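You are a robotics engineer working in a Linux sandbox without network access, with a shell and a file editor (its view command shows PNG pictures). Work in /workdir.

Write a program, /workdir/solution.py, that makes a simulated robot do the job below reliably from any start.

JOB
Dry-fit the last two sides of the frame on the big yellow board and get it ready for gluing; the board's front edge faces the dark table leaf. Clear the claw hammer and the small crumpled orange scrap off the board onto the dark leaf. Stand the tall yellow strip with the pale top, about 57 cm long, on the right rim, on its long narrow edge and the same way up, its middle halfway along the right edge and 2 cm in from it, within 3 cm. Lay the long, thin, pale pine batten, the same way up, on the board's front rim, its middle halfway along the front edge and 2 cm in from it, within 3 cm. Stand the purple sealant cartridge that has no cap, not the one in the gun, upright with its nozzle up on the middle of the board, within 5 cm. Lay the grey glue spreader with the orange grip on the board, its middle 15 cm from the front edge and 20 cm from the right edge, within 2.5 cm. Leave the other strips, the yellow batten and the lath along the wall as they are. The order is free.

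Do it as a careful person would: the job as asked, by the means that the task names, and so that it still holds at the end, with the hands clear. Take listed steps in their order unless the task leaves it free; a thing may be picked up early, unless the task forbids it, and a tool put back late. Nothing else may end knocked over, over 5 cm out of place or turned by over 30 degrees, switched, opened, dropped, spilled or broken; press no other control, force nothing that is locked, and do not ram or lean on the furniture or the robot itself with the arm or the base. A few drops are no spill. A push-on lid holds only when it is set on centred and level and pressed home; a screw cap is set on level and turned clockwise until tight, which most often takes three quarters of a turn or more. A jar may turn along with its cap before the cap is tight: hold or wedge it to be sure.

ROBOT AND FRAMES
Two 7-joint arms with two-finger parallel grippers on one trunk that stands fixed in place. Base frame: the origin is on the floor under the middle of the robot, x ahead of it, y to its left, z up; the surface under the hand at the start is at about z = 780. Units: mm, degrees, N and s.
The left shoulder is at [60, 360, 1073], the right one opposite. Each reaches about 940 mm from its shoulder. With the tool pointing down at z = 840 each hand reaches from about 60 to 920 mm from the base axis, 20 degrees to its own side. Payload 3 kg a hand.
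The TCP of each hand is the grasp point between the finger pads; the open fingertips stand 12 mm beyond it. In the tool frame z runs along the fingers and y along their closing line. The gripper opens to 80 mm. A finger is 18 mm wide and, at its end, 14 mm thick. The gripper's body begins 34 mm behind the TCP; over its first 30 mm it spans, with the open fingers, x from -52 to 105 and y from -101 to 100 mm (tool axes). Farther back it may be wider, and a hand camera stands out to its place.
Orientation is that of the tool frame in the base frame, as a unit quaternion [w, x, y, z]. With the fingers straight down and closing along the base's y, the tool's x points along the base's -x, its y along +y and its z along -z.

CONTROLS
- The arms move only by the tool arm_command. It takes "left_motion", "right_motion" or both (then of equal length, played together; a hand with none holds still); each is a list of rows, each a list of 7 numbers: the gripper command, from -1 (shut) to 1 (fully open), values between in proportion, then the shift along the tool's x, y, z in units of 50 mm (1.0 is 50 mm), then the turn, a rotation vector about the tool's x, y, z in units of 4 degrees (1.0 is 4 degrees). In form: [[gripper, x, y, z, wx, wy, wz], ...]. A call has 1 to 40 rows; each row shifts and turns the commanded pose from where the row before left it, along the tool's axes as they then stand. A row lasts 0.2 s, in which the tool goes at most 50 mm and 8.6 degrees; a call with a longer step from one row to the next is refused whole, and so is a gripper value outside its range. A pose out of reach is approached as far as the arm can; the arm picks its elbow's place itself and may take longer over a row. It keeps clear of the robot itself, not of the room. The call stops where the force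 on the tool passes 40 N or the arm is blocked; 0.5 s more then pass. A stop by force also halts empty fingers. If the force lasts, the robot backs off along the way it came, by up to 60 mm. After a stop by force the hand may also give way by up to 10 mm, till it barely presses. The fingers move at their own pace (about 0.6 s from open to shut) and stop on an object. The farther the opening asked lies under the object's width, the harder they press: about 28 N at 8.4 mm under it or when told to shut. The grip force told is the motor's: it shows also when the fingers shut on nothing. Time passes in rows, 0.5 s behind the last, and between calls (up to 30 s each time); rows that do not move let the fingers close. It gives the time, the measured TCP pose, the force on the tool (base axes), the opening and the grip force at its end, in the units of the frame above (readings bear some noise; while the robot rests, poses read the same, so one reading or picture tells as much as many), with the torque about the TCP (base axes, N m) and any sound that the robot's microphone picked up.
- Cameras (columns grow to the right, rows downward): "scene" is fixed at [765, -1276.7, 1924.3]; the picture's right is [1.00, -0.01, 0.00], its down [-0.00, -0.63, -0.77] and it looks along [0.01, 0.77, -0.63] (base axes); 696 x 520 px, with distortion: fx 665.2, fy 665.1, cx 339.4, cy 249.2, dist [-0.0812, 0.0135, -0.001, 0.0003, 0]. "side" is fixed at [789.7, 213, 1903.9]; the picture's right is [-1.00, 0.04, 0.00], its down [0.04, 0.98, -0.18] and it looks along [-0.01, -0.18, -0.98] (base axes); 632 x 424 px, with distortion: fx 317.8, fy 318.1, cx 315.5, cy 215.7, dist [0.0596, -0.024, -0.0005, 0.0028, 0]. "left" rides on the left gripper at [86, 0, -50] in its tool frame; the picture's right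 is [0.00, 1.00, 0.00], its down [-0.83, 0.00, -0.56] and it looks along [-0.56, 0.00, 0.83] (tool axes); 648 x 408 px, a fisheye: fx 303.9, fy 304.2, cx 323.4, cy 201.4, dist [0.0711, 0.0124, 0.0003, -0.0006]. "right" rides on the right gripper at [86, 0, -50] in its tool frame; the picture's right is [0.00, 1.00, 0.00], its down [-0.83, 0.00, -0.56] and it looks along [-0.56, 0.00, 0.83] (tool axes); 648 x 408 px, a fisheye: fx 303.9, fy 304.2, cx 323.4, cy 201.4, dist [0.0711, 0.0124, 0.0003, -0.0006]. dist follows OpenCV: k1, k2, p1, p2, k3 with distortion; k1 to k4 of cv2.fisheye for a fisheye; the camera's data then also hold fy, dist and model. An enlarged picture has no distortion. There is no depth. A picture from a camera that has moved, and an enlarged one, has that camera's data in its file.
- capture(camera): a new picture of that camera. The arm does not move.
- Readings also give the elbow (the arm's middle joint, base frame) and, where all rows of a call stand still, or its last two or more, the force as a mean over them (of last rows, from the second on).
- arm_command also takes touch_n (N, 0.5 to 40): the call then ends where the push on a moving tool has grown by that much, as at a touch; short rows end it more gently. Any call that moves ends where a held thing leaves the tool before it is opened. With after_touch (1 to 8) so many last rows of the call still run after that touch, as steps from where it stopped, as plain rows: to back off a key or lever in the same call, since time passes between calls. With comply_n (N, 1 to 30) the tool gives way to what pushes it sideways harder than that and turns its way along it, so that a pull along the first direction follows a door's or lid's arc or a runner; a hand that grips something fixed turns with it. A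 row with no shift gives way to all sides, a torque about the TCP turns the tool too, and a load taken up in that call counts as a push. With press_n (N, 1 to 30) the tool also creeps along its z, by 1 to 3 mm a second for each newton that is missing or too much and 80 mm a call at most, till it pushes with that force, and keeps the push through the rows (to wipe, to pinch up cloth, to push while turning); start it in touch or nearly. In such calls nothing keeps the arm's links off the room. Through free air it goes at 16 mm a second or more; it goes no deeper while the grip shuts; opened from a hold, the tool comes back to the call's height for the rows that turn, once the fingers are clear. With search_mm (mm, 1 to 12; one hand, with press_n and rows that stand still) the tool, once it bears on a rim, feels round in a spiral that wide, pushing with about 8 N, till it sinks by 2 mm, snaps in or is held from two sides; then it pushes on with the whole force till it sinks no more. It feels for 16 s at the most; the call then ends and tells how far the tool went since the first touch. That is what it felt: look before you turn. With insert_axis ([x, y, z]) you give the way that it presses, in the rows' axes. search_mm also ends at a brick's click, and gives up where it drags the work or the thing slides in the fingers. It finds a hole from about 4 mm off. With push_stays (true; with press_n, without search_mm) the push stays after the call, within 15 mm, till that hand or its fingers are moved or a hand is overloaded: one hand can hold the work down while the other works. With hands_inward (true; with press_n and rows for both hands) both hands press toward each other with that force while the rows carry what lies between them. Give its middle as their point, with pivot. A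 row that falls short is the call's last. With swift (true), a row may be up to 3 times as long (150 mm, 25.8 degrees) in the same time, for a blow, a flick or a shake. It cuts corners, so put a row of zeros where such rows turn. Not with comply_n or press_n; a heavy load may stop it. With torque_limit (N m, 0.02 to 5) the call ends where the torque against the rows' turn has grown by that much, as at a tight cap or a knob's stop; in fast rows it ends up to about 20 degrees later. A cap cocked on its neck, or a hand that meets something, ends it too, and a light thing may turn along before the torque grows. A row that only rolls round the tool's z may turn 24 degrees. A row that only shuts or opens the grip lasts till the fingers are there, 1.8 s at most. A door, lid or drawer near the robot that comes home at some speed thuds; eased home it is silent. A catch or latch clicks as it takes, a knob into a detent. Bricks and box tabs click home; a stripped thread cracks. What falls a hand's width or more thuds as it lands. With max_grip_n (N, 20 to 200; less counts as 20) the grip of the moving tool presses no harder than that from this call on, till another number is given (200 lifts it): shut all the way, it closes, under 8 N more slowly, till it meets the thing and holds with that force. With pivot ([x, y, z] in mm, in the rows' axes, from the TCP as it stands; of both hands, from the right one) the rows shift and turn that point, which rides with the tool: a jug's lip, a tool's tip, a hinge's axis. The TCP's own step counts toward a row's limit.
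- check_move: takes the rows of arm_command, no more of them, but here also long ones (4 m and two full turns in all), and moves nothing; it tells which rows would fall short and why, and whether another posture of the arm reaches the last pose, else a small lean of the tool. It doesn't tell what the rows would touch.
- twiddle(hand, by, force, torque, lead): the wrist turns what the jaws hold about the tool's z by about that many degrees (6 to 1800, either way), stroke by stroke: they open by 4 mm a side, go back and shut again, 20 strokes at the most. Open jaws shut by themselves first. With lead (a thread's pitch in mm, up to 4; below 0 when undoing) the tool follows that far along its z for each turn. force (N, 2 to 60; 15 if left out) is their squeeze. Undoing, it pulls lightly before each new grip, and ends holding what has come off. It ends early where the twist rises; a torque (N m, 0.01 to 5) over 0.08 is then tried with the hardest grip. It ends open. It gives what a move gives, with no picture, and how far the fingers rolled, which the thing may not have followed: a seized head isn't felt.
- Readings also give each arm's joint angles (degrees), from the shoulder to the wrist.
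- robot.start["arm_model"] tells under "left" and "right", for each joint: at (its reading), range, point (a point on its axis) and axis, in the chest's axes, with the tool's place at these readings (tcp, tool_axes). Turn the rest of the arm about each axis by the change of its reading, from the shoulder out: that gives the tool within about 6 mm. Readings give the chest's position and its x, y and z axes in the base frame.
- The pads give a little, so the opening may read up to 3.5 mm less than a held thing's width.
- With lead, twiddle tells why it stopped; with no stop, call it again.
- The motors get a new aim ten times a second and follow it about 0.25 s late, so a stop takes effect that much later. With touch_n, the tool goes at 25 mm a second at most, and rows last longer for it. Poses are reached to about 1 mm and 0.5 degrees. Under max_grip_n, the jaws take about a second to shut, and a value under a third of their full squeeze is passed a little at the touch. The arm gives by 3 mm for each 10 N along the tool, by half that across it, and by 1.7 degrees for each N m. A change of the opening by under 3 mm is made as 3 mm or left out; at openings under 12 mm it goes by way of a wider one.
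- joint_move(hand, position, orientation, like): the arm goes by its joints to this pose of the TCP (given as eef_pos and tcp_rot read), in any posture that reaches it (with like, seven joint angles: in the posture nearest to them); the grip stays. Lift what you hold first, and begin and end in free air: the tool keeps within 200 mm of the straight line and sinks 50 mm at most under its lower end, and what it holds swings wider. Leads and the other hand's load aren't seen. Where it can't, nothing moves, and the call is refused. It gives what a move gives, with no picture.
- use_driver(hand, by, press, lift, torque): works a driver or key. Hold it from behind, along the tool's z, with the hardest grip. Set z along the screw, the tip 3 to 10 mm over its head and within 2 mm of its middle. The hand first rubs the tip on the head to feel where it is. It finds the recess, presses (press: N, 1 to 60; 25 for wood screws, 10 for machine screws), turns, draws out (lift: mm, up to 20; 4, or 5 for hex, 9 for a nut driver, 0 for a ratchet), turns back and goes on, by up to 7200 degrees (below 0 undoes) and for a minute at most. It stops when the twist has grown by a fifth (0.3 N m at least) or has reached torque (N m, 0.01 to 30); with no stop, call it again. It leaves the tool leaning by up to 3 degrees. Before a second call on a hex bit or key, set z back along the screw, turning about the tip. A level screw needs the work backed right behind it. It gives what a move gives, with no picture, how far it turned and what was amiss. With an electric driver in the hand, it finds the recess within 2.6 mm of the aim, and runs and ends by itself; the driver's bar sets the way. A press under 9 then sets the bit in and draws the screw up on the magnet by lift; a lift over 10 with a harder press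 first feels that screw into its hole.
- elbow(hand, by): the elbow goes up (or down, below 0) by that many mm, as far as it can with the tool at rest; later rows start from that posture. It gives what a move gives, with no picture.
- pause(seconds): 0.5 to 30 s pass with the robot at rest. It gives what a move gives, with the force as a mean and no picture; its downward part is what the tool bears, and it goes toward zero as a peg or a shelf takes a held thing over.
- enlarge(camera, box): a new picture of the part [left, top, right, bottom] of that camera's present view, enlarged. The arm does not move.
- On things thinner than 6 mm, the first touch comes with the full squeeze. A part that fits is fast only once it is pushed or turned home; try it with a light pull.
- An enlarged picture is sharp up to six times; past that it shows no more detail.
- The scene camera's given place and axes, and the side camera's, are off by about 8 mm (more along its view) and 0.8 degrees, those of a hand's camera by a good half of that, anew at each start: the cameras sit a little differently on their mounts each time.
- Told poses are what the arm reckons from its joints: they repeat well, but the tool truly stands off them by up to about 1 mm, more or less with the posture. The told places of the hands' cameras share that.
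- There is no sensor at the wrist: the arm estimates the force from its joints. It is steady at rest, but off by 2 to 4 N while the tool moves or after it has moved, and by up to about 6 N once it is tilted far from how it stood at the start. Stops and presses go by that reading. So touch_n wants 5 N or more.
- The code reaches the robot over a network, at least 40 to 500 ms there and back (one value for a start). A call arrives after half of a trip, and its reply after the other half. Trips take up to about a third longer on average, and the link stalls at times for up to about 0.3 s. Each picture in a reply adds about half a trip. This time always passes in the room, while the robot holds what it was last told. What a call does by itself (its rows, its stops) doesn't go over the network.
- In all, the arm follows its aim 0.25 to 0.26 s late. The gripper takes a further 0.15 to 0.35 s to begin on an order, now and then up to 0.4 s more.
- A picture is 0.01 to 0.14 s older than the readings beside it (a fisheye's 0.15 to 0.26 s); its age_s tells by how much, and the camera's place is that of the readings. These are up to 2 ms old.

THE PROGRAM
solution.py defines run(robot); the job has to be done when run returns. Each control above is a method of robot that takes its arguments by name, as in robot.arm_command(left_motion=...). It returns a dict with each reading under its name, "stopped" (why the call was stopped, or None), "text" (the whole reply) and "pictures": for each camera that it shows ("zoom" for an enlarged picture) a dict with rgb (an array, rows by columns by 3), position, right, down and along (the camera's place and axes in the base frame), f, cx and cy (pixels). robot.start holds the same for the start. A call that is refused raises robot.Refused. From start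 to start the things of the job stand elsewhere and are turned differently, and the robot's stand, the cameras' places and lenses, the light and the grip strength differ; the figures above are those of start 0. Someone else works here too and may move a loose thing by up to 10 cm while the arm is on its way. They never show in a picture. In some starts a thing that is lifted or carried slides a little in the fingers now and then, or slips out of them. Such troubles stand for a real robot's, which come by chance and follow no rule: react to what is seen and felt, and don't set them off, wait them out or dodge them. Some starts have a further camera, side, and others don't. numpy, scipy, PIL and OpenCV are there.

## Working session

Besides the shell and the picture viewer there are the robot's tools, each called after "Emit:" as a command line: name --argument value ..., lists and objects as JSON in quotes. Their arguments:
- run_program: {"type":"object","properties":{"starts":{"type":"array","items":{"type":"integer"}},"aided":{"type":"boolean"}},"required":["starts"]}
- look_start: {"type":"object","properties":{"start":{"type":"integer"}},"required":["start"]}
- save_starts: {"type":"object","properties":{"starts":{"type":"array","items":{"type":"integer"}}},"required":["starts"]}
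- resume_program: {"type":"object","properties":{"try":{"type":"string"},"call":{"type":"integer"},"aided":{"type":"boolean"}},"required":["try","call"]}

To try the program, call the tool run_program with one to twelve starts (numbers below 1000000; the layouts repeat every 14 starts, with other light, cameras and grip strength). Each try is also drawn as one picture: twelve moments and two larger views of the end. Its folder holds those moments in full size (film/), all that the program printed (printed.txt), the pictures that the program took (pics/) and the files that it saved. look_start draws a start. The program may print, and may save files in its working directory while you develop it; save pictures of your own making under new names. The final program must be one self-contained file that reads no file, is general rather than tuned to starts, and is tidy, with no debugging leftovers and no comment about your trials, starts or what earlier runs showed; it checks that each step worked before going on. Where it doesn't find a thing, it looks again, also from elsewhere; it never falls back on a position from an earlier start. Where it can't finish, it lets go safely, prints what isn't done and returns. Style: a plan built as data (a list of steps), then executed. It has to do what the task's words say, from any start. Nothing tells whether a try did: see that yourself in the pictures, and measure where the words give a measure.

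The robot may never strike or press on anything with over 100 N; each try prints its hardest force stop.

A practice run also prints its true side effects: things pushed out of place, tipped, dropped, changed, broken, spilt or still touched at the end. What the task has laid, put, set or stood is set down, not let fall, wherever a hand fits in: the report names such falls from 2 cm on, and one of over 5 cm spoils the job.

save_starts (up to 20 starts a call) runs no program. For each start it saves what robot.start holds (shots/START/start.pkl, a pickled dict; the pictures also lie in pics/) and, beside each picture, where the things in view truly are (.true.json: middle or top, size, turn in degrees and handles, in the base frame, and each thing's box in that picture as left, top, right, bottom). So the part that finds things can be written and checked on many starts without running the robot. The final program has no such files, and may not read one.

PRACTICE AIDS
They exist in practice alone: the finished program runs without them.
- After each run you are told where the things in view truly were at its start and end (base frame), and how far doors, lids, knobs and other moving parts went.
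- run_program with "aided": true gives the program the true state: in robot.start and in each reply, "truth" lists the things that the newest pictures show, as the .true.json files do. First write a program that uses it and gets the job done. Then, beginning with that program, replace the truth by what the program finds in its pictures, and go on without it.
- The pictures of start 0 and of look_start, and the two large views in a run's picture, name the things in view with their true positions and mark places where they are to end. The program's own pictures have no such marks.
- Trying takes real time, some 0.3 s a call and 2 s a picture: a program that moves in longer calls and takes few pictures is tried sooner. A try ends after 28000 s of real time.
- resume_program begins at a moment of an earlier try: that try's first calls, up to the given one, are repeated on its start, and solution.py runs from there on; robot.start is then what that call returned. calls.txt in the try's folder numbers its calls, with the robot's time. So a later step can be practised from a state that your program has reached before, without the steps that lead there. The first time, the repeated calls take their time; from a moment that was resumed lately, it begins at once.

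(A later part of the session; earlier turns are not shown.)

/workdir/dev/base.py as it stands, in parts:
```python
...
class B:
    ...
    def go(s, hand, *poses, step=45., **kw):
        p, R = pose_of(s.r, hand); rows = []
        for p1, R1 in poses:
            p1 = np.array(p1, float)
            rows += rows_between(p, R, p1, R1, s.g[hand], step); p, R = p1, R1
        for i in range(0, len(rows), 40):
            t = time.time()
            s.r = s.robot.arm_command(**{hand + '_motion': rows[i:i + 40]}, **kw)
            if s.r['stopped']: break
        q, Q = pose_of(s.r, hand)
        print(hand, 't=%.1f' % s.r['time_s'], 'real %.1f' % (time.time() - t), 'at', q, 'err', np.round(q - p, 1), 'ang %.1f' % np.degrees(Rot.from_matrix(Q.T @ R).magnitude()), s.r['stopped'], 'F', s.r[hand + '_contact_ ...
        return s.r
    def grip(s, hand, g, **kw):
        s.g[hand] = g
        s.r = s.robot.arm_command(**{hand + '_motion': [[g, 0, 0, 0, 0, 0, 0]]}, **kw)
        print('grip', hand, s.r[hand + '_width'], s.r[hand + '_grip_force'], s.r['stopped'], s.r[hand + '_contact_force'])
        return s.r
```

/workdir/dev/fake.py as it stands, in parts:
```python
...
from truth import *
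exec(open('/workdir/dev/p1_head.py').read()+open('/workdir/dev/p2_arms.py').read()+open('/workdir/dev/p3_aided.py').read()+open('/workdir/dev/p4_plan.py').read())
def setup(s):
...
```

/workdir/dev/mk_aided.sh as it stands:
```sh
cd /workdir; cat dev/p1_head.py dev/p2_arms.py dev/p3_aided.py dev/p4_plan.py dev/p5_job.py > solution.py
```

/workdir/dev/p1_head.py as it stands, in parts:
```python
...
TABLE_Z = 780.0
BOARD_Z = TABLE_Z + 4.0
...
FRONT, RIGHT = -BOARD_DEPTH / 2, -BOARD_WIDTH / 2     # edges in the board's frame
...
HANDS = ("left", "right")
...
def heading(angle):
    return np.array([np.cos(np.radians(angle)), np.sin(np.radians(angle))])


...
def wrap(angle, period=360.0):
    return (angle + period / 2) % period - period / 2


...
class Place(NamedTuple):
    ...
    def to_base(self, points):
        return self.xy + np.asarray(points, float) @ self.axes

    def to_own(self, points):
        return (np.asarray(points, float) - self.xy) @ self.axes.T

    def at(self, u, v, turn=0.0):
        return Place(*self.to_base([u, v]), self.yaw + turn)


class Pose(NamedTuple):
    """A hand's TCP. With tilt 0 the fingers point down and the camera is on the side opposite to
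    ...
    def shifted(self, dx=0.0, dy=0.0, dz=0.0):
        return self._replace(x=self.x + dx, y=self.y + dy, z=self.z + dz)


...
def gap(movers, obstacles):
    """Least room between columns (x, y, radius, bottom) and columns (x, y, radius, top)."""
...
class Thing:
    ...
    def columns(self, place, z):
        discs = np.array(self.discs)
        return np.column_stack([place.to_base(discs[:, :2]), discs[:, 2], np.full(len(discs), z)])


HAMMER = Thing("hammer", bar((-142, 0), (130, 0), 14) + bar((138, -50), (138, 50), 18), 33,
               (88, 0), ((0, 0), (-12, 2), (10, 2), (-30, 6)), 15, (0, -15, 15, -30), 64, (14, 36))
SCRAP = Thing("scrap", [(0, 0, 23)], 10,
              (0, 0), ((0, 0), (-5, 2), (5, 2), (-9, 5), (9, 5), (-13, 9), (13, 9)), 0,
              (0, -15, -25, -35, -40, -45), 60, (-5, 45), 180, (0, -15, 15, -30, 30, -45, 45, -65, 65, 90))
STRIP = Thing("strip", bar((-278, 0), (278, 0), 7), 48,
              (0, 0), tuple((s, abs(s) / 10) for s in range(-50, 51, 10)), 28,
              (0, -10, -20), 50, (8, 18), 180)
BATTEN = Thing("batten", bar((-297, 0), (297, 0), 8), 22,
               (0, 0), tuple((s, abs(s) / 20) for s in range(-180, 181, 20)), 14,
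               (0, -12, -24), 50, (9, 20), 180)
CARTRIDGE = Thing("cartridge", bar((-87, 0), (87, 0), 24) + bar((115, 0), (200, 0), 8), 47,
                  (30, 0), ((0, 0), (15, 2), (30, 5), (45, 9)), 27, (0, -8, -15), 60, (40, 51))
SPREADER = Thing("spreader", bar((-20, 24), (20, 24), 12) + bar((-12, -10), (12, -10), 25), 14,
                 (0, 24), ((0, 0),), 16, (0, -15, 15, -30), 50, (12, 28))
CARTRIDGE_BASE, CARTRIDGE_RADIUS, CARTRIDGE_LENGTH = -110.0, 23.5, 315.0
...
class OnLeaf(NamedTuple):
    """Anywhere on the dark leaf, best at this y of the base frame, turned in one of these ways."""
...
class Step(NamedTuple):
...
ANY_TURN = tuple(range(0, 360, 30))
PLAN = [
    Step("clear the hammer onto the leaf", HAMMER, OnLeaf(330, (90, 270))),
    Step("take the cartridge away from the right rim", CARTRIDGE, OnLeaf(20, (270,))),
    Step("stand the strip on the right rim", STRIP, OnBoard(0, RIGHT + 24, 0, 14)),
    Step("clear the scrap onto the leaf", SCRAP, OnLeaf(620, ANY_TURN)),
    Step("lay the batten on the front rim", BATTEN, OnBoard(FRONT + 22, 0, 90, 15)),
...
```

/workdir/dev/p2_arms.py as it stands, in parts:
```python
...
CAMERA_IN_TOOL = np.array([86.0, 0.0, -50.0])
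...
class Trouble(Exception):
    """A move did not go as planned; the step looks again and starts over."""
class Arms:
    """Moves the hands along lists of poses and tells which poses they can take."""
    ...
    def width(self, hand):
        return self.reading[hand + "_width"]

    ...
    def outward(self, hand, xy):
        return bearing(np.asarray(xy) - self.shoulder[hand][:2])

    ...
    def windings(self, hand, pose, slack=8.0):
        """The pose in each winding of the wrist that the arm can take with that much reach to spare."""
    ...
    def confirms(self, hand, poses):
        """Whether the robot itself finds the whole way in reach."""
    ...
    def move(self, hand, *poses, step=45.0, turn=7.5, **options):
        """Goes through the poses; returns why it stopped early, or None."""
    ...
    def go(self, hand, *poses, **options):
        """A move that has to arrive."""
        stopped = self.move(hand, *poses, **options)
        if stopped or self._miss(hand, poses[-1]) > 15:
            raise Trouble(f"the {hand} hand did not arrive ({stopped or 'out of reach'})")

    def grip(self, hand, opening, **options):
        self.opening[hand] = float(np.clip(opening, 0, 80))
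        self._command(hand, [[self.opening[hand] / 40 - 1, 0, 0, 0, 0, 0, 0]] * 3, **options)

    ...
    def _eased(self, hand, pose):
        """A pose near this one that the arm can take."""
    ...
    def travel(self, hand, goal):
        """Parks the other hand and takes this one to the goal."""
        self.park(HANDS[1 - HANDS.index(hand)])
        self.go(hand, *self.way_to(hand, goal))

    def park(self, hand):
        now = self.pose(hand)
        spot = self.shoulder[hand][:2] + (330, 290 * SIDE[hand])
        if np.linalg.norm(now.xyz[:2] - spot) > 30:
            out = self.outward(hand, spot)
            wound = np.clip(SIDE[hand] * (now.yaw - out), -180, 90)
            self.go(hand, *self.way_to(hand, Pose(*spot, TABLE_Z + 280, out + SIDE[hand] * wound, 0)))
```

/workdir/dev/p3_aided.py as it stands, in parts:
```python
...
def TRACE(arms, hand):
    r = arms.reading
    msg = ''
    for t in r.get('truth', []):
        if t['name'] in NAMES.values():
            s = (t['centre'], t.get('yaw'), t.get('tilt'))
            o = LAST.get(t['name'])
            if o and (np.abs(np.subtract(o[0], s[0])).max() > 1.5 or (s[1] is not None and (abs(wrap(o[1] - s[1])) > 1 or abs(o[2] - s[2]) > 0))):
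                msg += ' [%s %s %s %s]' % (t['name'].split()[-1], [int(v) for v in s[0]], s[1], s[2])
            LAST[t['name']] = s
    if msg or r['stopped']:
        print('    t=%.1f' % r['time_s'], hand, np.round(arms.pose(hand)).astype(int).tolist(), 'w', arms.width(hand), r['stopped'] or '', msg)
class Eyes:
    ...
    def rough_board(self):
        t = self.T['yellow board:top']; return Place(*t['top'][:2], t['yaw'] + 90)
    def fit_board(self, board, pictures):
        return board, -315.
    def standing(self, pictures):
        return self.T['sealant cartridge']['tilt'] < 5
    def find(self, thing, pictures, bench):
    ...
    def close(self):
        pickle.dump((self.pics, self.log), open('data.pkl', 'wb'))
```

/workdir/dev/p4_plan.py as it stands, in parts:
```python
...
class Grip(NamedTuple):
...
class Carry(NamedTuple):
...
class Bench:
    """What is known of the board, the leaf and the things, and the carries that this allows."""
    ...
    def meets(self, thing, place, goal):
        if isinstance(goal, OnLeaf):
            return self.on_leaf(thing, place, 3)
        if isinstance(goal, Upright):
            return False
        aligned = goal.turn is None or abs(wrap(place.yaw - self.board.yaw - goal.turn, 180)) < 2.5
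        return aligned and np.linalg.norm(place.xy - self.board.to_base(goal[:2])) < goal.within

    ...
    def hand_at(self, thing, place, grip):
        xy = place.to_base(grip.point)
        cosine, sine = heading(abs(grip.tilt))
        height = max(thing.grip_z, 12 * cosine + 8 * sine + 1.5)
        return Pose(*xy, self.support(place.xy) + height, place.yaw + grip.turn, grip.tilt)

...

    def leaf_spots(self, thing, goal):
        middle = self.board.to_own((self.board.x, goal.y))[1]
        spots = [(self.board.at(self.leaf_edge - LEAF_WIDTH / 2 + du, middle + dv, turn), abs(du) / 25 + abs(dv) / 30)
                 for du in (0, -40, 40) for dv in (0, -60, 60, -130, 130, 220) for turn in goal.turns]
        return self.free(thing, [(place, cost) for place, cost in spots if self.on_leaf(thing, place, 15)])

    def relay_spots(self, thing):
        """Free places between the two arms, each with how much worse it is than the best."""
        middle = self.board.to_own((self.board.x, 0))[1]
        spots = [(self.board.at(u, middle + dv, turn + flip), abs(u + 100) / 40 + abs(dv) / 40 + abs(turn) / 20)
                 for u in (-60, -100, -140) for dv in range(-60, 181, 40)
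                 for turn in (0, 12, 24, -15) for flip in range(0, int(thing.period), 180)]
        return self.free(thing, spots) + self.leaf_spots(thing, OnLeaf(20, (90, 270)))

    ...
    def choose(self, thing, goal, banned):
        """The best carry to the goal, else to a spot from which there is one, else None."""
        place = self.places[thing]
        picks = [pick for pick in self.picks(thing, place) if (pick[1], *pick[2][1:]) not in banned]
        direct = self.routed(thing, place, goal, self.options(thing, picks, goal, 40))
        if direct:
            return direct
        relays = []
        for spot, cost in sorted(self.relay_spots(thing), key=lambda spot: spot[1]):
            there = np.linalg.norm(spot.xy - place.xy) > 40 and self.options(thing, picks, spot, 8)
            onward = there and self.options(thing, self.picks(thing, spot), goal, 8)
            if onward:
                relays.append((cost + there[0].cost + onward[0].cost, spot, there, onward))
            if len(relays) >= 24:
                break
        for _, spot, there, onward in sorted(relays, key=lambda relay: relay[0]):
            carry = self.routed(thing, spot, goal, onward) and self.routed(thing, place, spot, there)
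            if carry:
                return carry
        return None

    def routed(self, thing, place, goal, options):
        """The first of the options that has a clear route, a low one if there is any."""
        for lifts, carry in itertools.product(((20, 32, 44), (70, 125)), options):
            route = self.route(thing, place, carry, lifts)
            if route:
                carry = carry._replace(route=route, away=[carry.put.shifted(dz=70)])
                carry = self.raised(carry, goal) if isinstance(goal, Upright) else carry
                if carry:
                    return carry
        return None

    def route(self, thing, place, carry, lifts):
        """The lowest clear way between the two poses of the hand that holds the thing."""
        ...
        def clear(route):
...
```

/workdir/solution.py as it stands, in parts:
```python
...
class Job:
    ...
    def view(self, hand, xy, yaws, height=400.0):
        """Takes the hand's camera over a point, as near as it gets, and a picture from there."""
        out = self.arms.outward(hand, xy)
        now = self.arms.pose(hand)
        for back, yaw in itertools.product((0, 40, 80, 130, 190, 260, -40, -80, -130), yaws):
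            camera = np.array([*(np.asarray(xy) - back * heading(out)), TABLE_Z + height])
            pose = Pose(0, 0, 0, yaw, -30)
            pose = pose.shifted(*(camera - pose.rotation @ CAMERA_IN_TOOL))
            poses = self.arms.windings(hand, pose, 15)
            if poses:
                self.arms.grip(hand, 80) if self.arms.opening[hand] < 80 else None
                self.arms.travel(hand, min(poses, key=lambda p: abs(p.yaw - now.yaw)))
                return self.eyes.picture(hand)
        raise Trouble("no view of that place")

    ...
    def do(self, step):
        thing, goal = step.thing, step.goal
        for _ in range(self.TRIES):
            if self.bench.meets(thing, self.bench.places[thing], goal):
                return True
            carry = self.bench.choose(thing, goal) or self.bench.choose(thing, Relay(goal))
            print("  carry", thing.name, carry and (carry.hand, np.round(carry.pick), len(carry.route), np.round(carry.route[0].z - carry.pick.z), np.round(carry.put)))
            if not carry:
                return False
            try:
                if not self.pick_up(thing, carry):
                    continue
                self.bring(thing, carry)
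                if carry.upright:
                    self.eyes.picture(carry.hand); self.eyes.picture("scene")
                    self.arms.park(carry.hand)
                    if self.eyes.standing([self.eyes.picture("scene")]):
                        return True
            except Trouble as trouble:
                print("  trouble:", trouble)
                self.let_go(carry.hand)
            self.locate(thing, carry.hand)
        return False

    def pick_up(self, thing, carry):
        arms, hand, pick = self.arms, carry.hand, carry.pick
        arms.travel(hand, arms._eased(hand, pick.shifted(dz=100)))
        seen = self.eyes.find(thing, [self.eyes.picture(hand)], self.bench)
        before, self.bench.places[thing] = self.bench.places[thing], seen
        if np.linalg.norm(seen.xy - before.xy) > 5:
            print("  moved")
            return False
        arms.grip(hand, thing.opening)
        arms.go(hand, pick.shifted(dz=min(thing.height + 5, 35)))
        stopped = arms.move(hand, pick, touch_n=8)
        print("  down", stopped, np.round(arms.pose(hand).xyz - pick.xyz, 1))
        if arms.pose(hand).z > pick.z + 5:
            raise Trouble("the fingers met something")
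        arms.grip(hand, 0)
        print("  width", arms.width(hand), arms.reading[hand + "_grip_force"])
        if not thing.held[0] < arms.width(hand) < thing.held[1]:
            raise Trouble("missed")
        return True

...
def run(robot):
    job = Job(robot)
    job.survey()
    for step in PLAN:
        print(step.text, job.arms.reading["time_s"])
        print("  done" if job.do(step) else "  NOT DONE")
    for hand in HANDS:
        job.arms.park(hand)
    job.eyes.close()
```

```bash
cd /workdir/dev
python3 - <<'EOF'
s=open('p1_head.py').read()
s=s.replace('OnLeaf(330, (90, 270))','OnLeaf(420, (90, 270))').replace('OnLeaf(20, (270,))','OnLeaf(100, (270,))').replace('OnLeaf(620, ANY_TURN)','OnLeaf(690, ANY_TURN)')
open('p1_head.py','w').write(s)
s=open('p4_plan.py').read()
s=s.replace('''        if direct:
            return direct
''','''        if direct and direct.cost < 8:
            return direct
''').replace('''        for _, spot, there, onward in sorted(relays, key=lambda relay: relay[0]):
''','''        for cost, spot, there, onward in sorted(relays, key=lambda relay: relay[0]):
            if direct and direct.cost < cost + 4:
                break
''').replace('''                return carry
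        return None

    def routed''','''                return carry
        return direct

    def routed''').replace('OnLeaf(20, (90, 270))','OnLeaf(100, (90, 270))').replace('"""The best carry to the goal, else to a spot from which there is one, else None."""','"""The best carry to the goal or to a spot from which the goal is easier; None if there is none."""')
open('p4_plan.py','w').write(s)
EOF
cat > p5_job.py <<'EOF'


# ---------------------------------------------------------------- doing the job

class Job:
    TRIES = 9

    def __init__(self, robot):
        self.arms = Arms(robot)
        self.eyes = Eyes(robot)
        self.bench = None

    def view(self, hand, xy, yaws, height):
        """Takes the hand's camera over a point, as near as it gets, and a picture from there."""
        out = self.arms.outward(hand, xy)
        now = self.arms.pose(hand)
        for back, yaw in itertools.product((0, 40, 80, 130, 190, 260, -40, -80, -130), yaws):
            camera = np.array([*(np.asarray(xy) - back * heading(out)), TABLE_Z + height])
            pose = Pose(0, 0, 0, yaw, -30)
            pose = pose.shifted(*(camera - pose.rotation @ CAMERA_IN_TOOL))
            poses = self.arms.windings(hand, pose, 15)
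            if poses:
                self.arms.opening[hand] = 80.0
                self.arms.travel(hand, min(poses, key=lambda p: abs(p.yaw - now.yaw)))
                return self.eyes.picture(hand)
        raise Trouble("no view of that place")

    def survey(self):
        board = self.eyes.rough_board()
        pictures = []
        for hand, views in (("left", [((-200, -200), 0, 330), ((0, 80), 180, 470)]),
                            ("right", [((-200, -330), 0, 330), ((0, -300), 180, 470)])):
            for point, turn, height in views:
                pictures.append(self.view(hand, board.to_base(point), [board.yaw + turn], height))
        self.bench = Bench(self.arms, *self.eyes.fit_board(board, pictures))
        for thing in (HAMMER, STRIP, BATTEN, CARTRIDGE, SPREADER, SCRAP):
            place = self.eyes.find(thing, pictures, self.bench)
            if place:
                self.bench.places[thing] = place

    def locate(self, thing, hand):
        place = self.bench.places[thing]
        now = self.arms.pose(hand).yaw
        yaws = sorted(range(0, 360, 45), key=lambda yaw: abs(wrap(yaw - now)))
        picture = self.view(hand, place.xy, yaws, 440 if thing in (STRIP, BATTEN) else 300)
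        self.bench.places[thing] = self.eyes.find(thing, [picture], self.bench)

    def do(self, step):
        thing, goal, banned = step.thing, step.goal, set()
        for _ in range(self.TRIES):
            if self.bench.meets(thing, self.bench.places[thing], goal):
                return True
            carry = self.approach(thing, goal, banned)
            if not carry:
                return False
            print("  carry", thing.name, round(carry.cost, 1), carry.hand, np.round(carry.pick).tolist(), len(carry.route), round(carry.route[0].z - carry.pick.z), np.round(carry.put).tolist())
            try:
                self.pick_up(thing, carry)
                self.bring(thing, carry)
                if carry.upright:
                    self.eyes.picture(carry.hand)
                    self.arms.park(carry.hand)
                    if self.eyes.standing([self.eyes.picture("scene")]):
                        return True
            except Trouble as trouble:
                print("  trouble:", trouble)
                self.let_go(carry.hand)
            banned.clear()
            self.locate(thing, carry.hand)
        return False

    def approach(self, thing, goal, banned):
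        """Brings a hand over the thing; returns a carry that was chosen after a look from there."""
        arms, looked = self.arms, None
        for _ in range(8):
            carry = self.bench.choose(thing, goal, banned)
            if not carry:
                return None
            hand, pick = carry.hand, carry.pick
            if looked and looked.hand == hand and np.abs(np.subtract(looked.pick, pick)).max() < 25:
                if arms.confirms(hand, [pick, *carry.route, carry.put, *carry.away]):
                    return carry
                banned.add(carry.manner)
                continue
            arms.opening[hand] = 80.0
            arms.travel(hand, arms._eased(hand, pick.shifted(dz=100)))
            self.bench.places[thing] = self.eyes.find(thing, [self.eyes.picture(hand)], self.bench)
            looked = carry
        return None

    def pick_up(self, thing, carry):
        arms, hand, pick = self.arms, carry.hand, carry.pick
        arms.opening[hand] = thing.opening
        arms.go(hand, pick.shifted(dz=min(thing.height + 5, 35)), step=15)
        stopped = arms.move(hand, pick, touch_n=8)
        print("  down", bool(stopped), np.round(arms.pose(hand).xyz - pick.xyz, 1))
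        if arms.pose(hand).z > pick.z + 5:
            raise Trouble("the fingers met something")
        arms.grip(hand, 0)
        print("  width", arms.width(hand), arms.reading[hand + "_grip_force"])
        if not thing.held[0] < arms.width(hand) < thing.held[1]:
            raise Trouble("missed")

    def bring(self, thing, carry):
        arms, hand = self.arms, carry.hand
        arms.go(hand, carry.route[0], step=8)
        arms.go(hand, *carry.route[1:], carry.put.shifted(dz=14), step=20, turn=4)
        stopped = arms.move(hand, carry.put.shifted(dz=0 if thing is SCRAP else -8), touch_n=7)
        print("  put", bool(stopped), np.round(arms.pose(hand).xyz - carry.put.xyz, 1), arms.width(hand), arms.reading[hand + "_contact_force"])
        arms.grip(hand, 80 if carry.upright else min(arms.width(hand) + 24, 80))
        self.bench.places[thing] = carry.target
        arms.go(hand, *carry.away, step=25)

    def let_go(self, hand):
        self.arms.grip(hand, 70)
        self.arms.move(hand, self.arms.pose(hand).shifted(dz=70))


def run(robot):
    job = Job(robot)
    try:
        job.survey()
        for step in PLAN:
            print(step.text, job.arms.reading["time_s"])
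            if not job.do(step):
                print("  NOT DONE")
                break
        for hand in HANDS:
            job.arms.park(hand)
    finally:
        job.eyes.close()
EOF
python3 - <<'EOF'
s=open('/workdir/dev/p3_aided.py').read()
s=s.replace("r['stopped'] or ''","(r['stopped'] or '')[:100]")
open('/workdir/dev/p3_aided.py','w').write(s)
EOF
sh mk_aided.sh
(timeout 550 python3 fake.py 0 1 2 3 4 5 6 > /tmp/f1.txt 2>&1 &  timeout 550 python3 fake.py 7 8 9 10 11 12 13 > /tmp/f2.txt 2>&1; wait); cat /tmp/f1.txt /tmp/f2.txt | tr -d "'," | sed 's/  */ /g; s/cartridge/cart/; s/spreader/spr/' | awk '/start/{printf "\n%s: ",$2; next}{printf "%s %s %s %s %s| ",$1,$2,$3,($2=="relay"?$4:""),$NF}'
```

```text
0: hammer (0.7 right  0.1s| cart (1.5 right  0.1s| strip relay (2.2 left 1.0s| strip (0.5 right  0.2s| scrap (7.0 left  0.6s| batten (4.9 right  0.1s| spr (4.7 right  0.1s| cart (0.5 left  0.1s| 
1: hammer (1.0 right  0.2s| cart (3.4 right  0.2s| strip relay (4.7 left 0.8s| strip (2.9 right  0.2s| scrap (21.4 left  32.1s| batten (7.5 right  0.1s| spr (2.5 left  0.1s| cart (0.8 left  0.2s| 
2: hammer (0.8 right  0.2s| cart (1.5 right  0.2s| strip relay (1.4 left 1.0s| strip (2.1 right  0.3s| scrap (4.8 left  0.6s| batten (6.1 left  0.2s| spr (0.0 left  0.2s| cart (0.4 left  0.2s| 
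3: hammer (0.8 right  0.2s| cart (1.5 right  0.2s| strip relay (0.3 left 0.9s| strip (0.5 right  0.3s| scrap (3.8 left  0.8s| batten (3.9 right  0.2s| spr (4.4 left  0.1s| cart (1.1 left  0.2s| 
4: hammer (0.7 right  0.2s| cart (1.5 right  0.3s| strip relay (0.3 left 1.4s| strip (0.5 right  0.2s| scrap (3.8 left  0.6s| batten (2.9 right  0.1s| spr (0.1 left  0.1s| cart (0.5 left  0.1s| 
5: hammer (0.7 right  0.1s| cart (1.5 right  0.1s| strip relay (1.4 left 0.7s| strip (1.3 right  0.2s| scrap (6.1 left  0.5s| batten (5.9 right  0.1s| spr (3.9 left  0.1s| cart (0.4 left  0.2s| 
6: hammer (0.8 right  0.1s| cart (1.5 right  0.2s| strip relay (1.4 left 0.9s| strip (2.1 right  0.2s| scrap (4.8 left  0.6s| batten (6.1 left  0.2s| spr (8.8 left  1.0s| cart (0.4 left  0.2s| 
7: hammer (2.3 left  0.1s| cart (4.3 right  0.2s| strip relay (4.2 left 0.9s| strip (4.3 right  0.2s| scrap (12.9 left  28.8s| batten (11.3 left  3.6s| spr (0.2 left  0.2s| cart (0.6 left  0.1s| 
8: hammer (0.8 right  0.2s| cart (1.5 right  0.2s| strip relay (1.4 left 1.0s| strip (1.2 right  0.2s| scrap (6.0 left  0.6s| batten (5.9 right  0.2s| spr (3.2 left  0.1s| cart (0.4 left  0.2s| 
9: hammer (0.8 right  0.2s| cart (1.5 right  0.3s| strip relay (0.4 left 1.7s| strip (0.6 right  0.3s| scrap (3.9 left  0.8s| batten (3.9 right  0.2s| spr (0.3 left  0.6s| cart (0.4 left  0.2s| 
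10: hammer (0.8 right  0.2s| cart (1.5 right  0.2s| strip relay (0.2 left 0.6s| strip (0.5 right  0.3s| scrap (3.8 left  0.8s| batten (2.9 right  0.2s| spr (0.1 right  0.1s| cart (0.5 left  0.1s| 
11: hammer (0.8 right  0.2s| cart (1.5 right  0.1s| strip (6.4 left  0.2s| scrap (3.1 left  0.8s| batten (3.1 left  0.2s| spr (0.4 left  0.1s| cart (0.7 left  0.1s| 
12: hammer (0.9 right  0.2s| cart (3.1 right  0.1s| strip relay (1.3 left 0.9s| strip (1.9 right  0.3s| scrap (4.8 left  0.6s| batten (6.1 left  0.2s| spr (0.1 right  0.1s| cart (0.4 left  0.1s| 
13: hammer (0.8 right  0.2s| cart (1.5 right  0.2s| strip relay (2.3 left 1.1s| strip (0.5 right  0.3s| scrap (7.0 left  0.7s| batten (4.9 right  0.1s| spr (0.5 left  0.1s| cart (0.5 left  0.1s| 
```

```bash
cd /workdir/dev; sed -i 's/if direct and direct.cost < 8:/if direct and direct.cost < max(8, picks[0][0] + 6):/' p4_plan.py; sh mk_aided.sh
```

```text
(no output)
```

Emit:
run_program --starts '[0,1]' --aided true

```text
start 0: the program crashed; ended at 64 s after 25 calls; force stops 0; side effects: none; picture: runs/009_start0/film.png
truly, at the start (base frame, mm): claw hammer middle [733.0, 67.0, 798.0], turned -129.0 degrees; dark table leaf top [379.0, 200.0, 780.0], turned -90.0 degrees; creased film scrap middle [895.0, 160.0, 789.0], its own corners [[875.0, 173.0, 784.0], [888.0, 137.0, 784.0], [915.0, 147.0, 784.0], [902.0, 183.0, 784.0]], 82% lying open; yellow frame strip middle [849.0, 208.0, 810.0], turned 176.0 degrees; right rim strip on the yellow board top [822.0, -218.0, 784.0], turned -90.0 degrees; thin pine batten middle [859.0, -53.0, 797.0], turned -157.0 degrees; front rim on the yellow board top [583.0, 161.0, 784.0], turned -90.0 degrees; sealant cartridge middle [805.0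, -273.0, 803.0], turned -94.0 degrees; yellow board top [822.0, 161.0, 784.0], turned -90.0 degrees; plastic glue spreader middle [463.0, -221.0, 787.0], turned -95.0 degrees; red nozzle cap middle [566.0, -424.0, 808.0], turned -180.0 degrees; washer middle [825.0, -385.0, 827.0], turned -90.0 degrees; washer middle [849.0, -355.0, 827.0], turned -90.0 degrees; nut middle [835.0, -430.0, 830.0], turned -70.0 degrees; yellow board middle [822.0, 161.0, 782.0], turned -90.0 degrees; short chipboard strip middle [653.0, 573.0, 808.0], turned 180.0 degrees
truly, at the end (base frame, mm): claw hammer middle [375.0, 421.0, 794.0], turned -91.0 degrees; dark table leaf top [379.0, 200.0, 780.0], turned -90.0 degrees; creased film scrap middle [895.0, 160.0, 789.0], its own corners [[875.0, 173.0, 784.0], [888.0, 137.0, 784.0], [915.0, 147.0, 784.0], [902.0, 183.0, 784.0]], 82% lying open; yellow frame strip middle [849.0, 208.0, 810.0], turned 176.0 degrees; right rim strip on the yellow board top [822.0, -218.0, 784.0], turned -90.0 degrees; thin pine batten middle [859.0, -53.0, 797.0], turned -157.0 degrees; front rim on the yellow board top [583.0, 161.0, 784.0], turned -90.0 degrees; sealant cartridge middle [805.0, -273.0, 803.0], turned -94.0 degrees; yellow board top [822.0, 161.0, 784.0], turned -90.0 degrees; plastic glue spreader middle [463.0, -221.0, 787.0], turned -95.0 degrees; short chipboard strip middle [653.0, 573.0, 808.0], turned 180.0 degrees
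truly, parts that move: gun trigger turns from 0 (shut) to 26 (open) degrees: -0 at the start, -0 to -0 on the way, -0 at the end; gun push rod slides from -40 (shut) to 150 (open) mm: 0 at the start, 0 to 0 on the way, 0 at the end; gun release tab turns from 0 (shut) to 18 (open) degrees: -0 at the start, -0 to -0 on the way, -0 at the end; desk stand drawer slides from 0 (shut) to 100 (open) mm: 0 at the start, 0 to 0 on the way, 0 at the end; left clip handle turns from 0 (shut) to 142 (open) degrees: 0 at the start, 0 to 0 on the way, 0 at the end; right clip handle turns from 0 (shut) to 142 (open) degrees: 0 at the start, 0 to 0 on the way, 0 at the end
clear the hammer onto the leaf 31.9
  carry hammer 0.4 right [678.0, -1.0, 799.0, 51.0, 0.0] 3 20 [378.0, 332.0, 795.0, 90.0, 0.0]
  down False [-0.2 -0.3  0.6]
    t=43.5 right [678, -2, 800, 51, 0] w 23.8   [hammer [731, 69, 798] -130.0 1]
  width 23.8 28.5
    t=44.9 right [677, 0, 818, 51, 0] w 23.8   [hammer [730, 72, 816] -130.0 2]
    t=51.5 right [384, 261, 818, 82, 0] w 23.8   [hammer [393, 349, 815] -99.0 2]
    t=53.2 right [378, 332, 809, 90, 0] w 23.8   [hammer [373, 421, 806] -90.0 2]
    t=54.9 right [379, 332, 796, 90, 0] w 23.8 stopped in row 1 (right hand): the force on the tool changed by as much as was asked; the commanded   [hammer [375, 421, 794] -91.0 1]
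  put True [0.7 0.2 0.9] 23.8 [0.2, -0.6, -5.0]
Traceback (most recent call last):
  File "solution.py", line 760, in run
    if not job.do(step):
           ~~~~~~^^^^^^
  File "solution.py", line 704, in do
    self.locate(thing, carry.hand)
    ~~~~~~~~~~~^^^^^^^^^^^^^^^^^^^
  File "solution.py", line 680, in locate
    picture = self.view(hand, place.xy, yaws, 440 if thing in (STRIP, BATTEN) else 300)
  File "solution.py", line 659, in view
    self.arms.travel(hand, min(poses, key=lambda p: abs(p.yaw - now.yaw)))
    ~~~~~~~~~~~~~~~~^^^^^^^^^^^^^^^^^^^^^^^^^^^^^^^^^^^^^^^^^^^^^^^^^^^^^^
  File "solution.py", line 354, in travel
    self.go(hand, *self.way_to(hand, goal))
    ~~~~~~~^^^^^^^^^^^^^^^^^^^^^^^^^^^^^^^^
  File "solution.py", line 329, in go
    raise Trouble(f"the {hand} hand did not arrive ({stopped or 'out of reach'})")
<run_path>.Trouble: the right hand did not arrive (out of reach)

start 1: the program ran to its end; ended at 341 s after 145 calls; force stops 0; side effects: none; picture: runs/009_start1/film.png
truly, at the start (base frame, mm): claw hammer middle [783.0, 67.0, 798.0], turned -129.0 degrees; dark table leaf top [429.0, 200.0, 780.0], turned -90.0 degrees; creased film scrap middle [945.0, 160.0, 789.0], its own corners [[925.0, 173.0, 784.0], [938.0, 137.0, 784.0], [965.0, 147.0, 784.0], [952.0, 183.0, 784.0]], 82% lying open; yellow frame strip middle [899.0, 208.0, 810.0], turned 176.0 degrees; right rim strip on the yellow board top [872.0, -218.0, 784.0], turned -90.0 degrees; thin pine batten middle [909.0, -53.0, 797.0], turned -157.0 degrees; front rim on the yellow board top [633.0, 160.0, 784.0], turned -90.0 degrees; sealant cartridge middle [855.0, -273.0, 803.0], turned -94.0 degrees; yellow board top [873.0, 160.0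, 784.0], turned -90.0 degrees; plastic glue spreader middle [554.0, -191.0, 787.0], turned -165.0 degrees; red nozzle cap middle [616.0, -424.0, 808.0], turned -180.0 degrees; yellow board middle [873.0, 160.0, 782.0], turned -90.0 degrees; short chipboard strip middle [703.0, 573.0, 808.0], turned 180.0 degrees
truly, at the end (base frame, mm): claw hammer middle [425.0, 427.0, 794.0], turned -90.0 degrees; dark table leaf top [429.0, 200.0, 780.0], turned -90.0 degrees; creased film scrap middle [428.0, 694.0, 786.0], its own corners [[432.0, 680.0, 780.0], [433.0, 683.0, 780.0], [432.0, 709.0, 781.0], [419.0, 704.0, 780.0]], 21% lying open; yellow frame strip middle [871.0, -218.0, 804.0], turned -180.0 degrees; right rim strip on the yellow board top [873.0, -218.0, 784.0], turned -90.0 degrees; thin pine batten middle [634.0, 160.0, 791.0], turned -90.0 degrees; front rim on the yellow board top [633.0, 160.0, 784.0], turned -90.0 degrees; sealant cartridge middle [873.0, 158.0, 941.0], turned 46.0 degrees; yellow board top [873.0, 160.0, 784.0], turned -90.0 degrees; plastic glue spreader middle [764.0, -39.0, 791.0], turned -179.0 degrees; gun trigger middle [551.0, -750.0, 800.0], turned to -0.0 degrees (shut 0.0, open 26.0); caulking gun middle [567.0, -668.0, 802.0], turned 90.0 degrees; loaded sealant cartridge middle [617.0, -576.0, 808.0], turned -180.0 degrees; gun push rod middle [617.0, -800.0, 809.0], slid to 0.0 (shut -40.0, open 150.0); gun release tab middle [632.0, -808.0, 811.0], turned to -0.0 degrees (shut 0.0, open 18.0); red nozzle cap middle [616.0, -424.0, 808.0], turned -180.0 degrees
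truly, parts that move: gun trigger turns from 0 (shut) to 26 (open) degrees: -0 at the start, -0 to -0 on the way, -0 at the end; gun push rod slides from -40 (shut) to 150 (open) mm: 0 at the start, 0 to 0 on the way, 0 at the end; gun release tab turns from 0 (shut) to 18 (open) degrees: -0 at the start, -0 to -0 on the way, -0 at the end; desk stand drawer slides from 0 (shut) to 100 (open) mm: 0 at the start, 0 to 0.1 on the way, 0.1 at the end; left clip handle turns from 0 (shut) to 142 (open) degrees: 0 at the start, 0 to 0 on the way, 0 at the end; right clip handle turns from 0 (shut) to 142 (open) degrees: 0 at the start, 0 to 0 on the way, 0 at the end
6   [scrap [429, 694, 802] None None]
    t=237.5 left [432, 682, 795, -75, -45] w 1.6   [scrap [430, 694, 786] None None]
  put False [ 0.2  0.3 -0.2] 1.6 [0.8, 0.9, 4.3]
    t=239.2 left [432, 682, 795, -75, -45] w 25.6   [scrap [428, 694, 786] None None]
lay the batten on the front rim 243.0
  carry batten 6.7 right [799.0, -100.0, 798.0, 23.0, 0.0] 2 20 [634.0, 40.0, 798.0, 90.0, 0.0]
  down False [-0.1 -0.8  0.3]
  width 14.4 44.6
    t=259.7 right [799, -94, 817, 23, 0] w 14.4   [batten [910, -47, 816] -157.0 1]
    t=264.4 right [634, 40, 813, 90, 0] w 14.4   [batten [634, 160, 813] -90.0 2]
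    t=266.2 right [634, 40, 796, 90, 0] w 14.4 stopped in row 1 (right hand): the force on the tool changed by as much as was asked; the commanded   [batten [634, 160, 794] -90.0 0]
  put True [ 0.8 -0.5 -1.9] 14.4 [0.1, -0.4, 1.2]
    t=268.0 right [634, 39, 796, 90, 0] w 38.4   [batten [634, 160, 791] -90.0 0]
lay the spreader on the board 274.0
  carry spreader 2.0 left [560.0, -214.0, 796.0, -165.0, -15.0] 3 24 [762.0, -64.0, 800.0, -180.0, -15.0]
  down False [0.9 0.3 1.2]
    t=292.0 left [561, -214, 797, -165, -15] w 21.1   [strip [872, -218, 809] -180.0 1] [spreader [557, -191, 787] -165.0 0]
  width 21.1 44.1
    t=293.6 left [559, -214, 818, -165, -15] w 21.1   [strip [873, -217, 819] -180.0 3] [spreader [555, -191, 808] -164.0 0]
    t=298.7 left [762, -63, 814, -180, -15] w 21.1   [strip [871, -218, 804] -180.0 0] [spreader [764, -40, 803] -179.0 0]
    t=300.5 left [762, -64, 802, -180, -15] w 21.1 stopped in row 1 (left hand): the force on the tool changed by as much as was asked; the commanded p  [spreader [765, -41, 791] -180.0 0]
  put True [0.6 0.6 1.6] 21.1 [-1.6, 1.2, -1.2]
    t=302.2 left [761, -64, 802, -180, -15] w 45.0   [spreader [764, -39, 791] -179.0 0]
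stand the cartridge on the middle of the board 305.7
  carry cartridge 0.3 left [430.0, 70.0, 807.0, -90.0, 0.0] 8 36 [871.0, 163.0, 924.0, -59.0, 90.0]
  down False [-0.6 -0.1 -0.4]
  width 45.2 44.0
    t=318.8 left [430, 71, 843, -90, 0] w 45.2   [cartridge [429, 54, 839] 0.0 90]
    t=325.5 left [796, 166, 904, -59, 33] w 45.2   [cartridge [804, 151, 910] 40.0 57]
    t=330.2 left [871, 163, 938, -59, 90] w 45.2   [cartridge [872, 158, 954] 46.0 0]
    t=331.9 left [872, 162, 925, -59, 90] w 45.2 stopped in row 1 (left hand): the force on the tool changed by as much as was asked; the commanded p  [cartridge [874, 158, 942] 46.0 0]
  put True [ 0.6 -0.7  1. ] 45.2 [-2.9, -1.1, 3.6]
```

```bash
ls /workdir/runs
```

```text
003_start7
004_start0
005_start0
006_start0
007_start0
008_start0
009_start0
009_start1
```

```bash
cd /workdir/runs/009_start1; sed 's/stopped in row 1 (.* hand): the force on the tool changed by as much as was asked; the commanded ./TOUCH/' printed.txt | cut -c1-190 | sed -n 10,62p
```

```text
  put True [0.2 0.1 7.3] 23.4 [0.9, -0.7, -5.6]
    t=57.8 right [429, 333, 803, 90, 0] w 47.4   [hammer [425, 427, 794] -90.0 1]
take the cartridge away from the right rim 65.4
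  carry cartridge 2.9 right [872.0, -274.0, 807.0, -4.0, 15.0] 2 36 [430.0, 70.0, 807.0, 90.0, 15.0]
    t=79.9 right [873, -274, 822, -4, 15] w 60.0 TOUCH
  down True [ 0.3  0.7 14.7]
  trouble: the fingers met something
  carry cartridge 2.9 right [872.0, -274.0, 807.0, -4.0, 15.0] 2 36 [430.0, 70.0, 807.0, 90.0, 15.0]
    t=100.4 right [872, -274, 814, -4, 15] w 60.0 TOUCH
  down True [-0.4  0.   6.5]
  trouble: the fingers met something
  carry cartridge 2.9 right [872.0, -274.0, 807.0, -4.0, 15.0] 2 36 [430.0, 70.0, 807.0, 90.0, 15.0]
  down False [-0.2  0.  -0.2]
  width 45.2 43.9
    t=124.5 right [872, -268, 842, -4, 15] w 45.2   [cartridge [855, -266, 838] -94.0 90]
    t=131.3 right [444, 58, 844, 87, 15] w 45.2   [cartridge [443, 41, 840] -3.0 90]
    t=132.6 right [429, 70, 820, 90, 15] w 45.2   [cartridge [429, 53, 816] 0.0 90]
    t=134.4 right [431, 71, 807, 90, 15] w 45.2 TOUCH [cartridge [431, 53, 803] 0.0 90]
  put True [1.1 0.6 0.2] 45.2 [1.9, -1.8, -1.8]
stand the strip on the right rim 140.7
  carry strip 3.7 left [889.0, 209.0, 812.0, -184.0, -20.0] 2 20 [763.0, 18.0, 812.0, -168.0, -20.0]
  down False [ 0.6  0.6 -0.1]
  width 12.8 43.9
    t=160.7 left [886, 203, 830, -184, -20] w 12.8   [strip [896, 202, 829] 176.0 1]
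    t=164.2 left [764, 17, 827, -168, -20] w 12.8   [strip [773, 18, 826] -168.0 1]
    t=166.1 left [764, 18, 806, -168, -19] w 12.8   [strip [773, 19, 804] -168.0 0]
  put False [ 0.8 -0.1 -6.3] 12.8 [-0.7, 0.6, 3.0]
  carry strip 2.4 right [763.0, 17.0, 812.0, 192.0, -10.0] 2 32 [863.0, -216.0, 812.0, 180.0, -10.0]
  down False [ 0.3 -0.   0.4]
  width 12.8 43.4
    t=192.6 right [763, 17, 844, 192, -10] w 12.8   [strip [772, 19, 835] -168.0 0]
    t=196.5 right [864, -216, 827, 180, -10] w 12.8   [strip [873, -216, 818] -180.0 0]
    t=198.0 right [863, -216, 817, 180, -10] w 12.8 TOUCH [strip [872, -216, 809] -180.0 1]
  put True [0.  0.6 5.2] 12.8 [1.5, -2.0, -0.5]
clear the scrap onto the leaf 203.9
  carry scrap 21.4 left [936.0, 159.0, 800.0, -175.0, -45.0] 3 20 [432.0, 681.0, 796.0, -75.0, -45.0]
  down False [-0.4  0.5 -0.6]
    t=223.8 left [936, 160, 799, -174, -45] w 1.6   [scrap [949, 160, 790] None None]
  width 1.6 44.4
    t=225.1 left [936, 159, 819, -175, -45] w 1.6   [scrap [950, 160, 810] None None]
    t=231.9 left [572, 434, 821, -122, -45] w 1.6   [scrap [579, 445, 812] None None]
    t=236.1 left [431, 681, 811, -75, -45] w 1.6   [scrap [429, 694, 802] None None]
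    t=237.5 left [432, 682, 795, -75, -45] w 1.6   [scrap [430, 694, 786] None None]
  put False [ 0.2  0.3 -0.2] 1.6 [0.8, 0.9, 4.3]
    t=239.2 left [432, 682, 795, -75, -45] w 25.6   [scrap [428, 694, 786] None None]
lay the batten on the front rim 243.0
  carry batten 6.7 right [799.0, -100.0, 798.0, 23.0, 0.0] 2 20 [634.0, 40.0, 798.0, 90.0, 0.0]
  down False [-0.1 -0.8  0.3]
  width 14.4 44.6
    t=259.7 right [799, -94, 817, 23, 0] w 14.4   [batten [910, -47, 816] -157.0 1]
    t=264.4 right [634, 40, 813, 90, 0] w 14.4   [batten [634, 160, 813] -90.0 2]
    t=266.2 right [634, 40, 796, 90, 0] w 14.4 TOUCH [batten [634, 160, 794] -90.0 0]
  put True [ 0.8 -0.5 -1.9] 14.4 [0.1, -0.4, 1.2]
```

View /workdir/runs/009_start1/film.png

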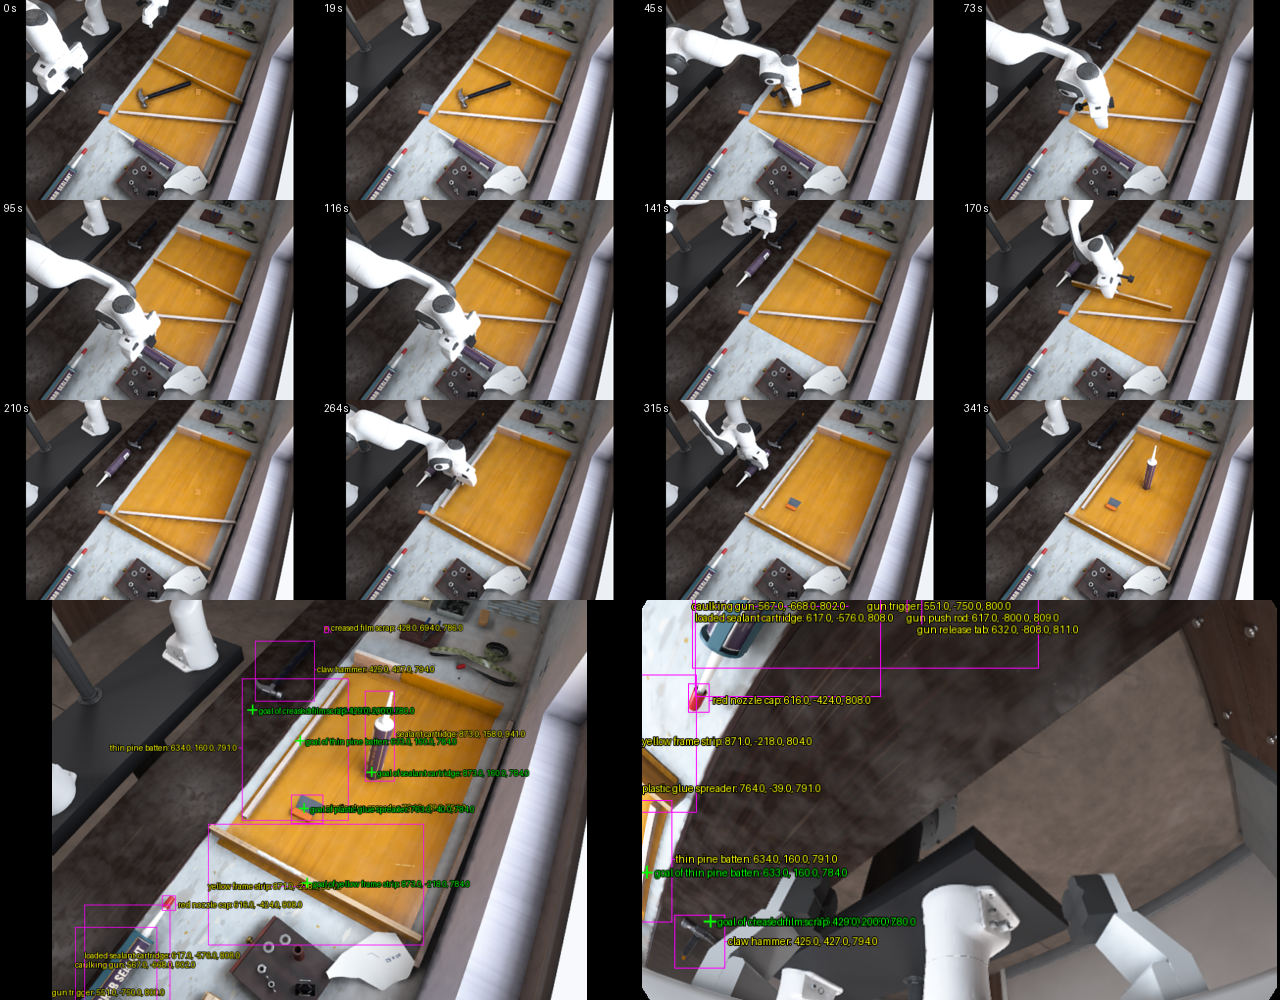

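```bash
cd /workdir/dev
python3 - <<'EOF'
s=open('p4_plan.py').read()
s=s.replace('''    def leaf_spots(self''','''    def in_the_way(self, thing, goal):
        """The other things that lie where this one is to go."""
        if isinstance(goal, OnLeaf):
            return []
        room = thing.columns(self.board.at(goal.u, goal.v, getattr(goal, "turn", 0) or 0), TABLE_Z)
        if isinstance(goal, Upright):
            room = np.array([[*self.board.to_base(goal[:2]), CARTRIDGE_RADIUS, TABLE_Z]])
        return [other for other, place in self.places.items()
                if other is not thing and gap(room, other.columns(place, BOARD_Z + 50)) < 14]

    def leaf_spots(self''')
s=s.replace('''        place = self.places[thing]
        picks = [pick''','''        place = self.places[thing]
        u, v = self.board.to_own(place.xy)
        if thing is CARTRIDGE and v < RIGHT and u > -20:
            return self.drawing(place, banned)
        picks = [pick''')
s=s.replace('''    def routed(self''','''    def drawing(self, place, banned):
        """Slides the cartridge by its front end out of the clutter beside the board."""
        target = place.at(85, 0)
        for hand, flip, tilt in itertools.product(HANDS[::-1], (180, 0), (0, 8, 15)):
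            grip = Grip(np.array([86.0, 0.0]), flip, tilt)
            for pick in self.arms.windings(hand, self.hand_at(CARTRIDGE, place, grip), 15):
                put = pick.shifted(*(target.xy - place.xy))
                carry = Carry(0, hand, grip, pick, put, target, [pick.shifted(dz=3), put.shifted(dz=3)],
                              [put.shifted(dz=70)])
                if carry.manner not in banned:
                    return carry
        return None

    def routed(self''')
open('p4_plan.py','w').write(s)
s=open('p5_job.py').read()
s=s.replace('''                self.arms.travel(hand, min(poses, key=lambda p: abs(p.yaw - now.yaw)))
''','''                try:
                    self.arms.travel(hand, min(poses, key=lambda p: abs(p.yaw - now.yaw)))
                except Trouble as trouble:
                    print("  view:", trouble, np.round(poses[0]), np.round(self.arms.pose(hand)))
''')
s=s.replace('''            carry = self.approach(thing, goal, banned)
''','''            for other in self.bench.in_the_way(thing, goal):
                self.do(Step("make room", other, OnLeaf(self.bench.places[other].y, ANY_TURN)))
            carry = self.approach(thing, goal, banned)
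''')
s=s.replace('''        arms.go(hand, *carry.route[1:], carry.put.shifted(dz=14), step=20, turn=4)
        stopped = arms.move(hand, carry.put.shifted(dz=0 if thing is SCRAP else -8), touch_n=7)
''','''        arms.go(hand, *carry.route[1:], step=20, turn=4)
        for _ in range(3):
            before = arms.pose(hand).z
            stopped = arms.move(hand, carry.put.shifted(dz=0 if thing is SCRAP else -14), touch_n=7)
            if arms.pose(hand).z < carry.put.z + 4 or arms.pose(hand).z > before - 2:
                break
''')
open('p5_job.py','w').write(s)
s=open('p3_aided.py').read()
s=s.replace("(r['stopped'] or '')[:100]","('TOUCH' if 'as much as was asked' in r['stopped'] else r['stopped'][:200]) if r['stopped'] else ''")
open('p3_aided.py','w').write(s)
EOF
sh mk_aided.sh; timeout 100 python3 fake.py 1 4| tr -d "'," | cut -c1-130
```

```text
start 1 Place(x=873.0 y=160.0 yaw=0.0)
   hammer  (1.0 right [728 -1 799 51 0] 3 20 [430 332 795 90 0] off 87) 0.1s
   cartridge relay (0.0 right [817 -270 807 -4 0] 2 3 [732 -264 807 -4 0] off 85) 0.0s
   cartridge  (1.0 right [788 -268 807 -4 0] 3 24 [430 70 807 90 0] off 30) 0.1s
   strip relay (4.7 left [889 209 812 -184 -20] 2 20 [763 18 812 -168 -20] off 10) 0.5s
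   strip  (2.9 right [763 18 812 192 -10] 2 32 [863 -216 812 180 -10] off 9) 0.1s
   scrap  (21.4 left [936 159 800 -175 -45] 3 20 [432 681 796 -75 -45] off 8) 0.8s
   batten  (7.5 right [799 -100 798 23 0] 2 20 [634 40 798 90 0] off 120) 0.1s
   spreader  (2.5 left [560 -214 796 -165 -15] 3 24 [762 -64 800 -180 -15] off 24) 0.0s
   cartridge  (0.8 left [430 70 807 -90 0] 8 36 [871 163 924 -59 90] off 30) 0.1s
start 4 Place(x=773.0 y=160.0 yaw=0.0)
   hammer  (0.7 right [628 -1 799 51 0] 3 20 [330 332 795 90 0] off 87) 0.1s
   cartridge relay (0.0 right [717 -270 807 -4 0] 2 3 [632 -264 807 -4 0] off 85) 0.0s
   cartridge  (1.0 right [688 -268 807 -4 0] 2 36 [330 70 807 90 0] off 30) 0.1s
   strip relay (0.3 left [799 208 812 -4 0] 2 20 [673 20 812 12 0] off 0) 1.0s
   strip  (0.5 right [673 20 812 12 0] 2 32 [773 -216 812 0 0] off 0) 0.1s
   scrap  (3.8 left [845 160 799 -160 -15] 3 20 [330 690 795 -60 -15] off 0) 0.6s
   batten  (2.9 right [772 -69 798 23 0] 2 20 [534 120 798 90 0] off 39) 0.1s
   spreader  (0.1 left [435 -308 796 -52 0] 4 36 [641 -52 800 -60 0] off 24) 0.1s
   cartridge  (0.5 left [330 70 807 -90 0] 8 36 [771 163 924 -61 90] off 30) 0.1s
```

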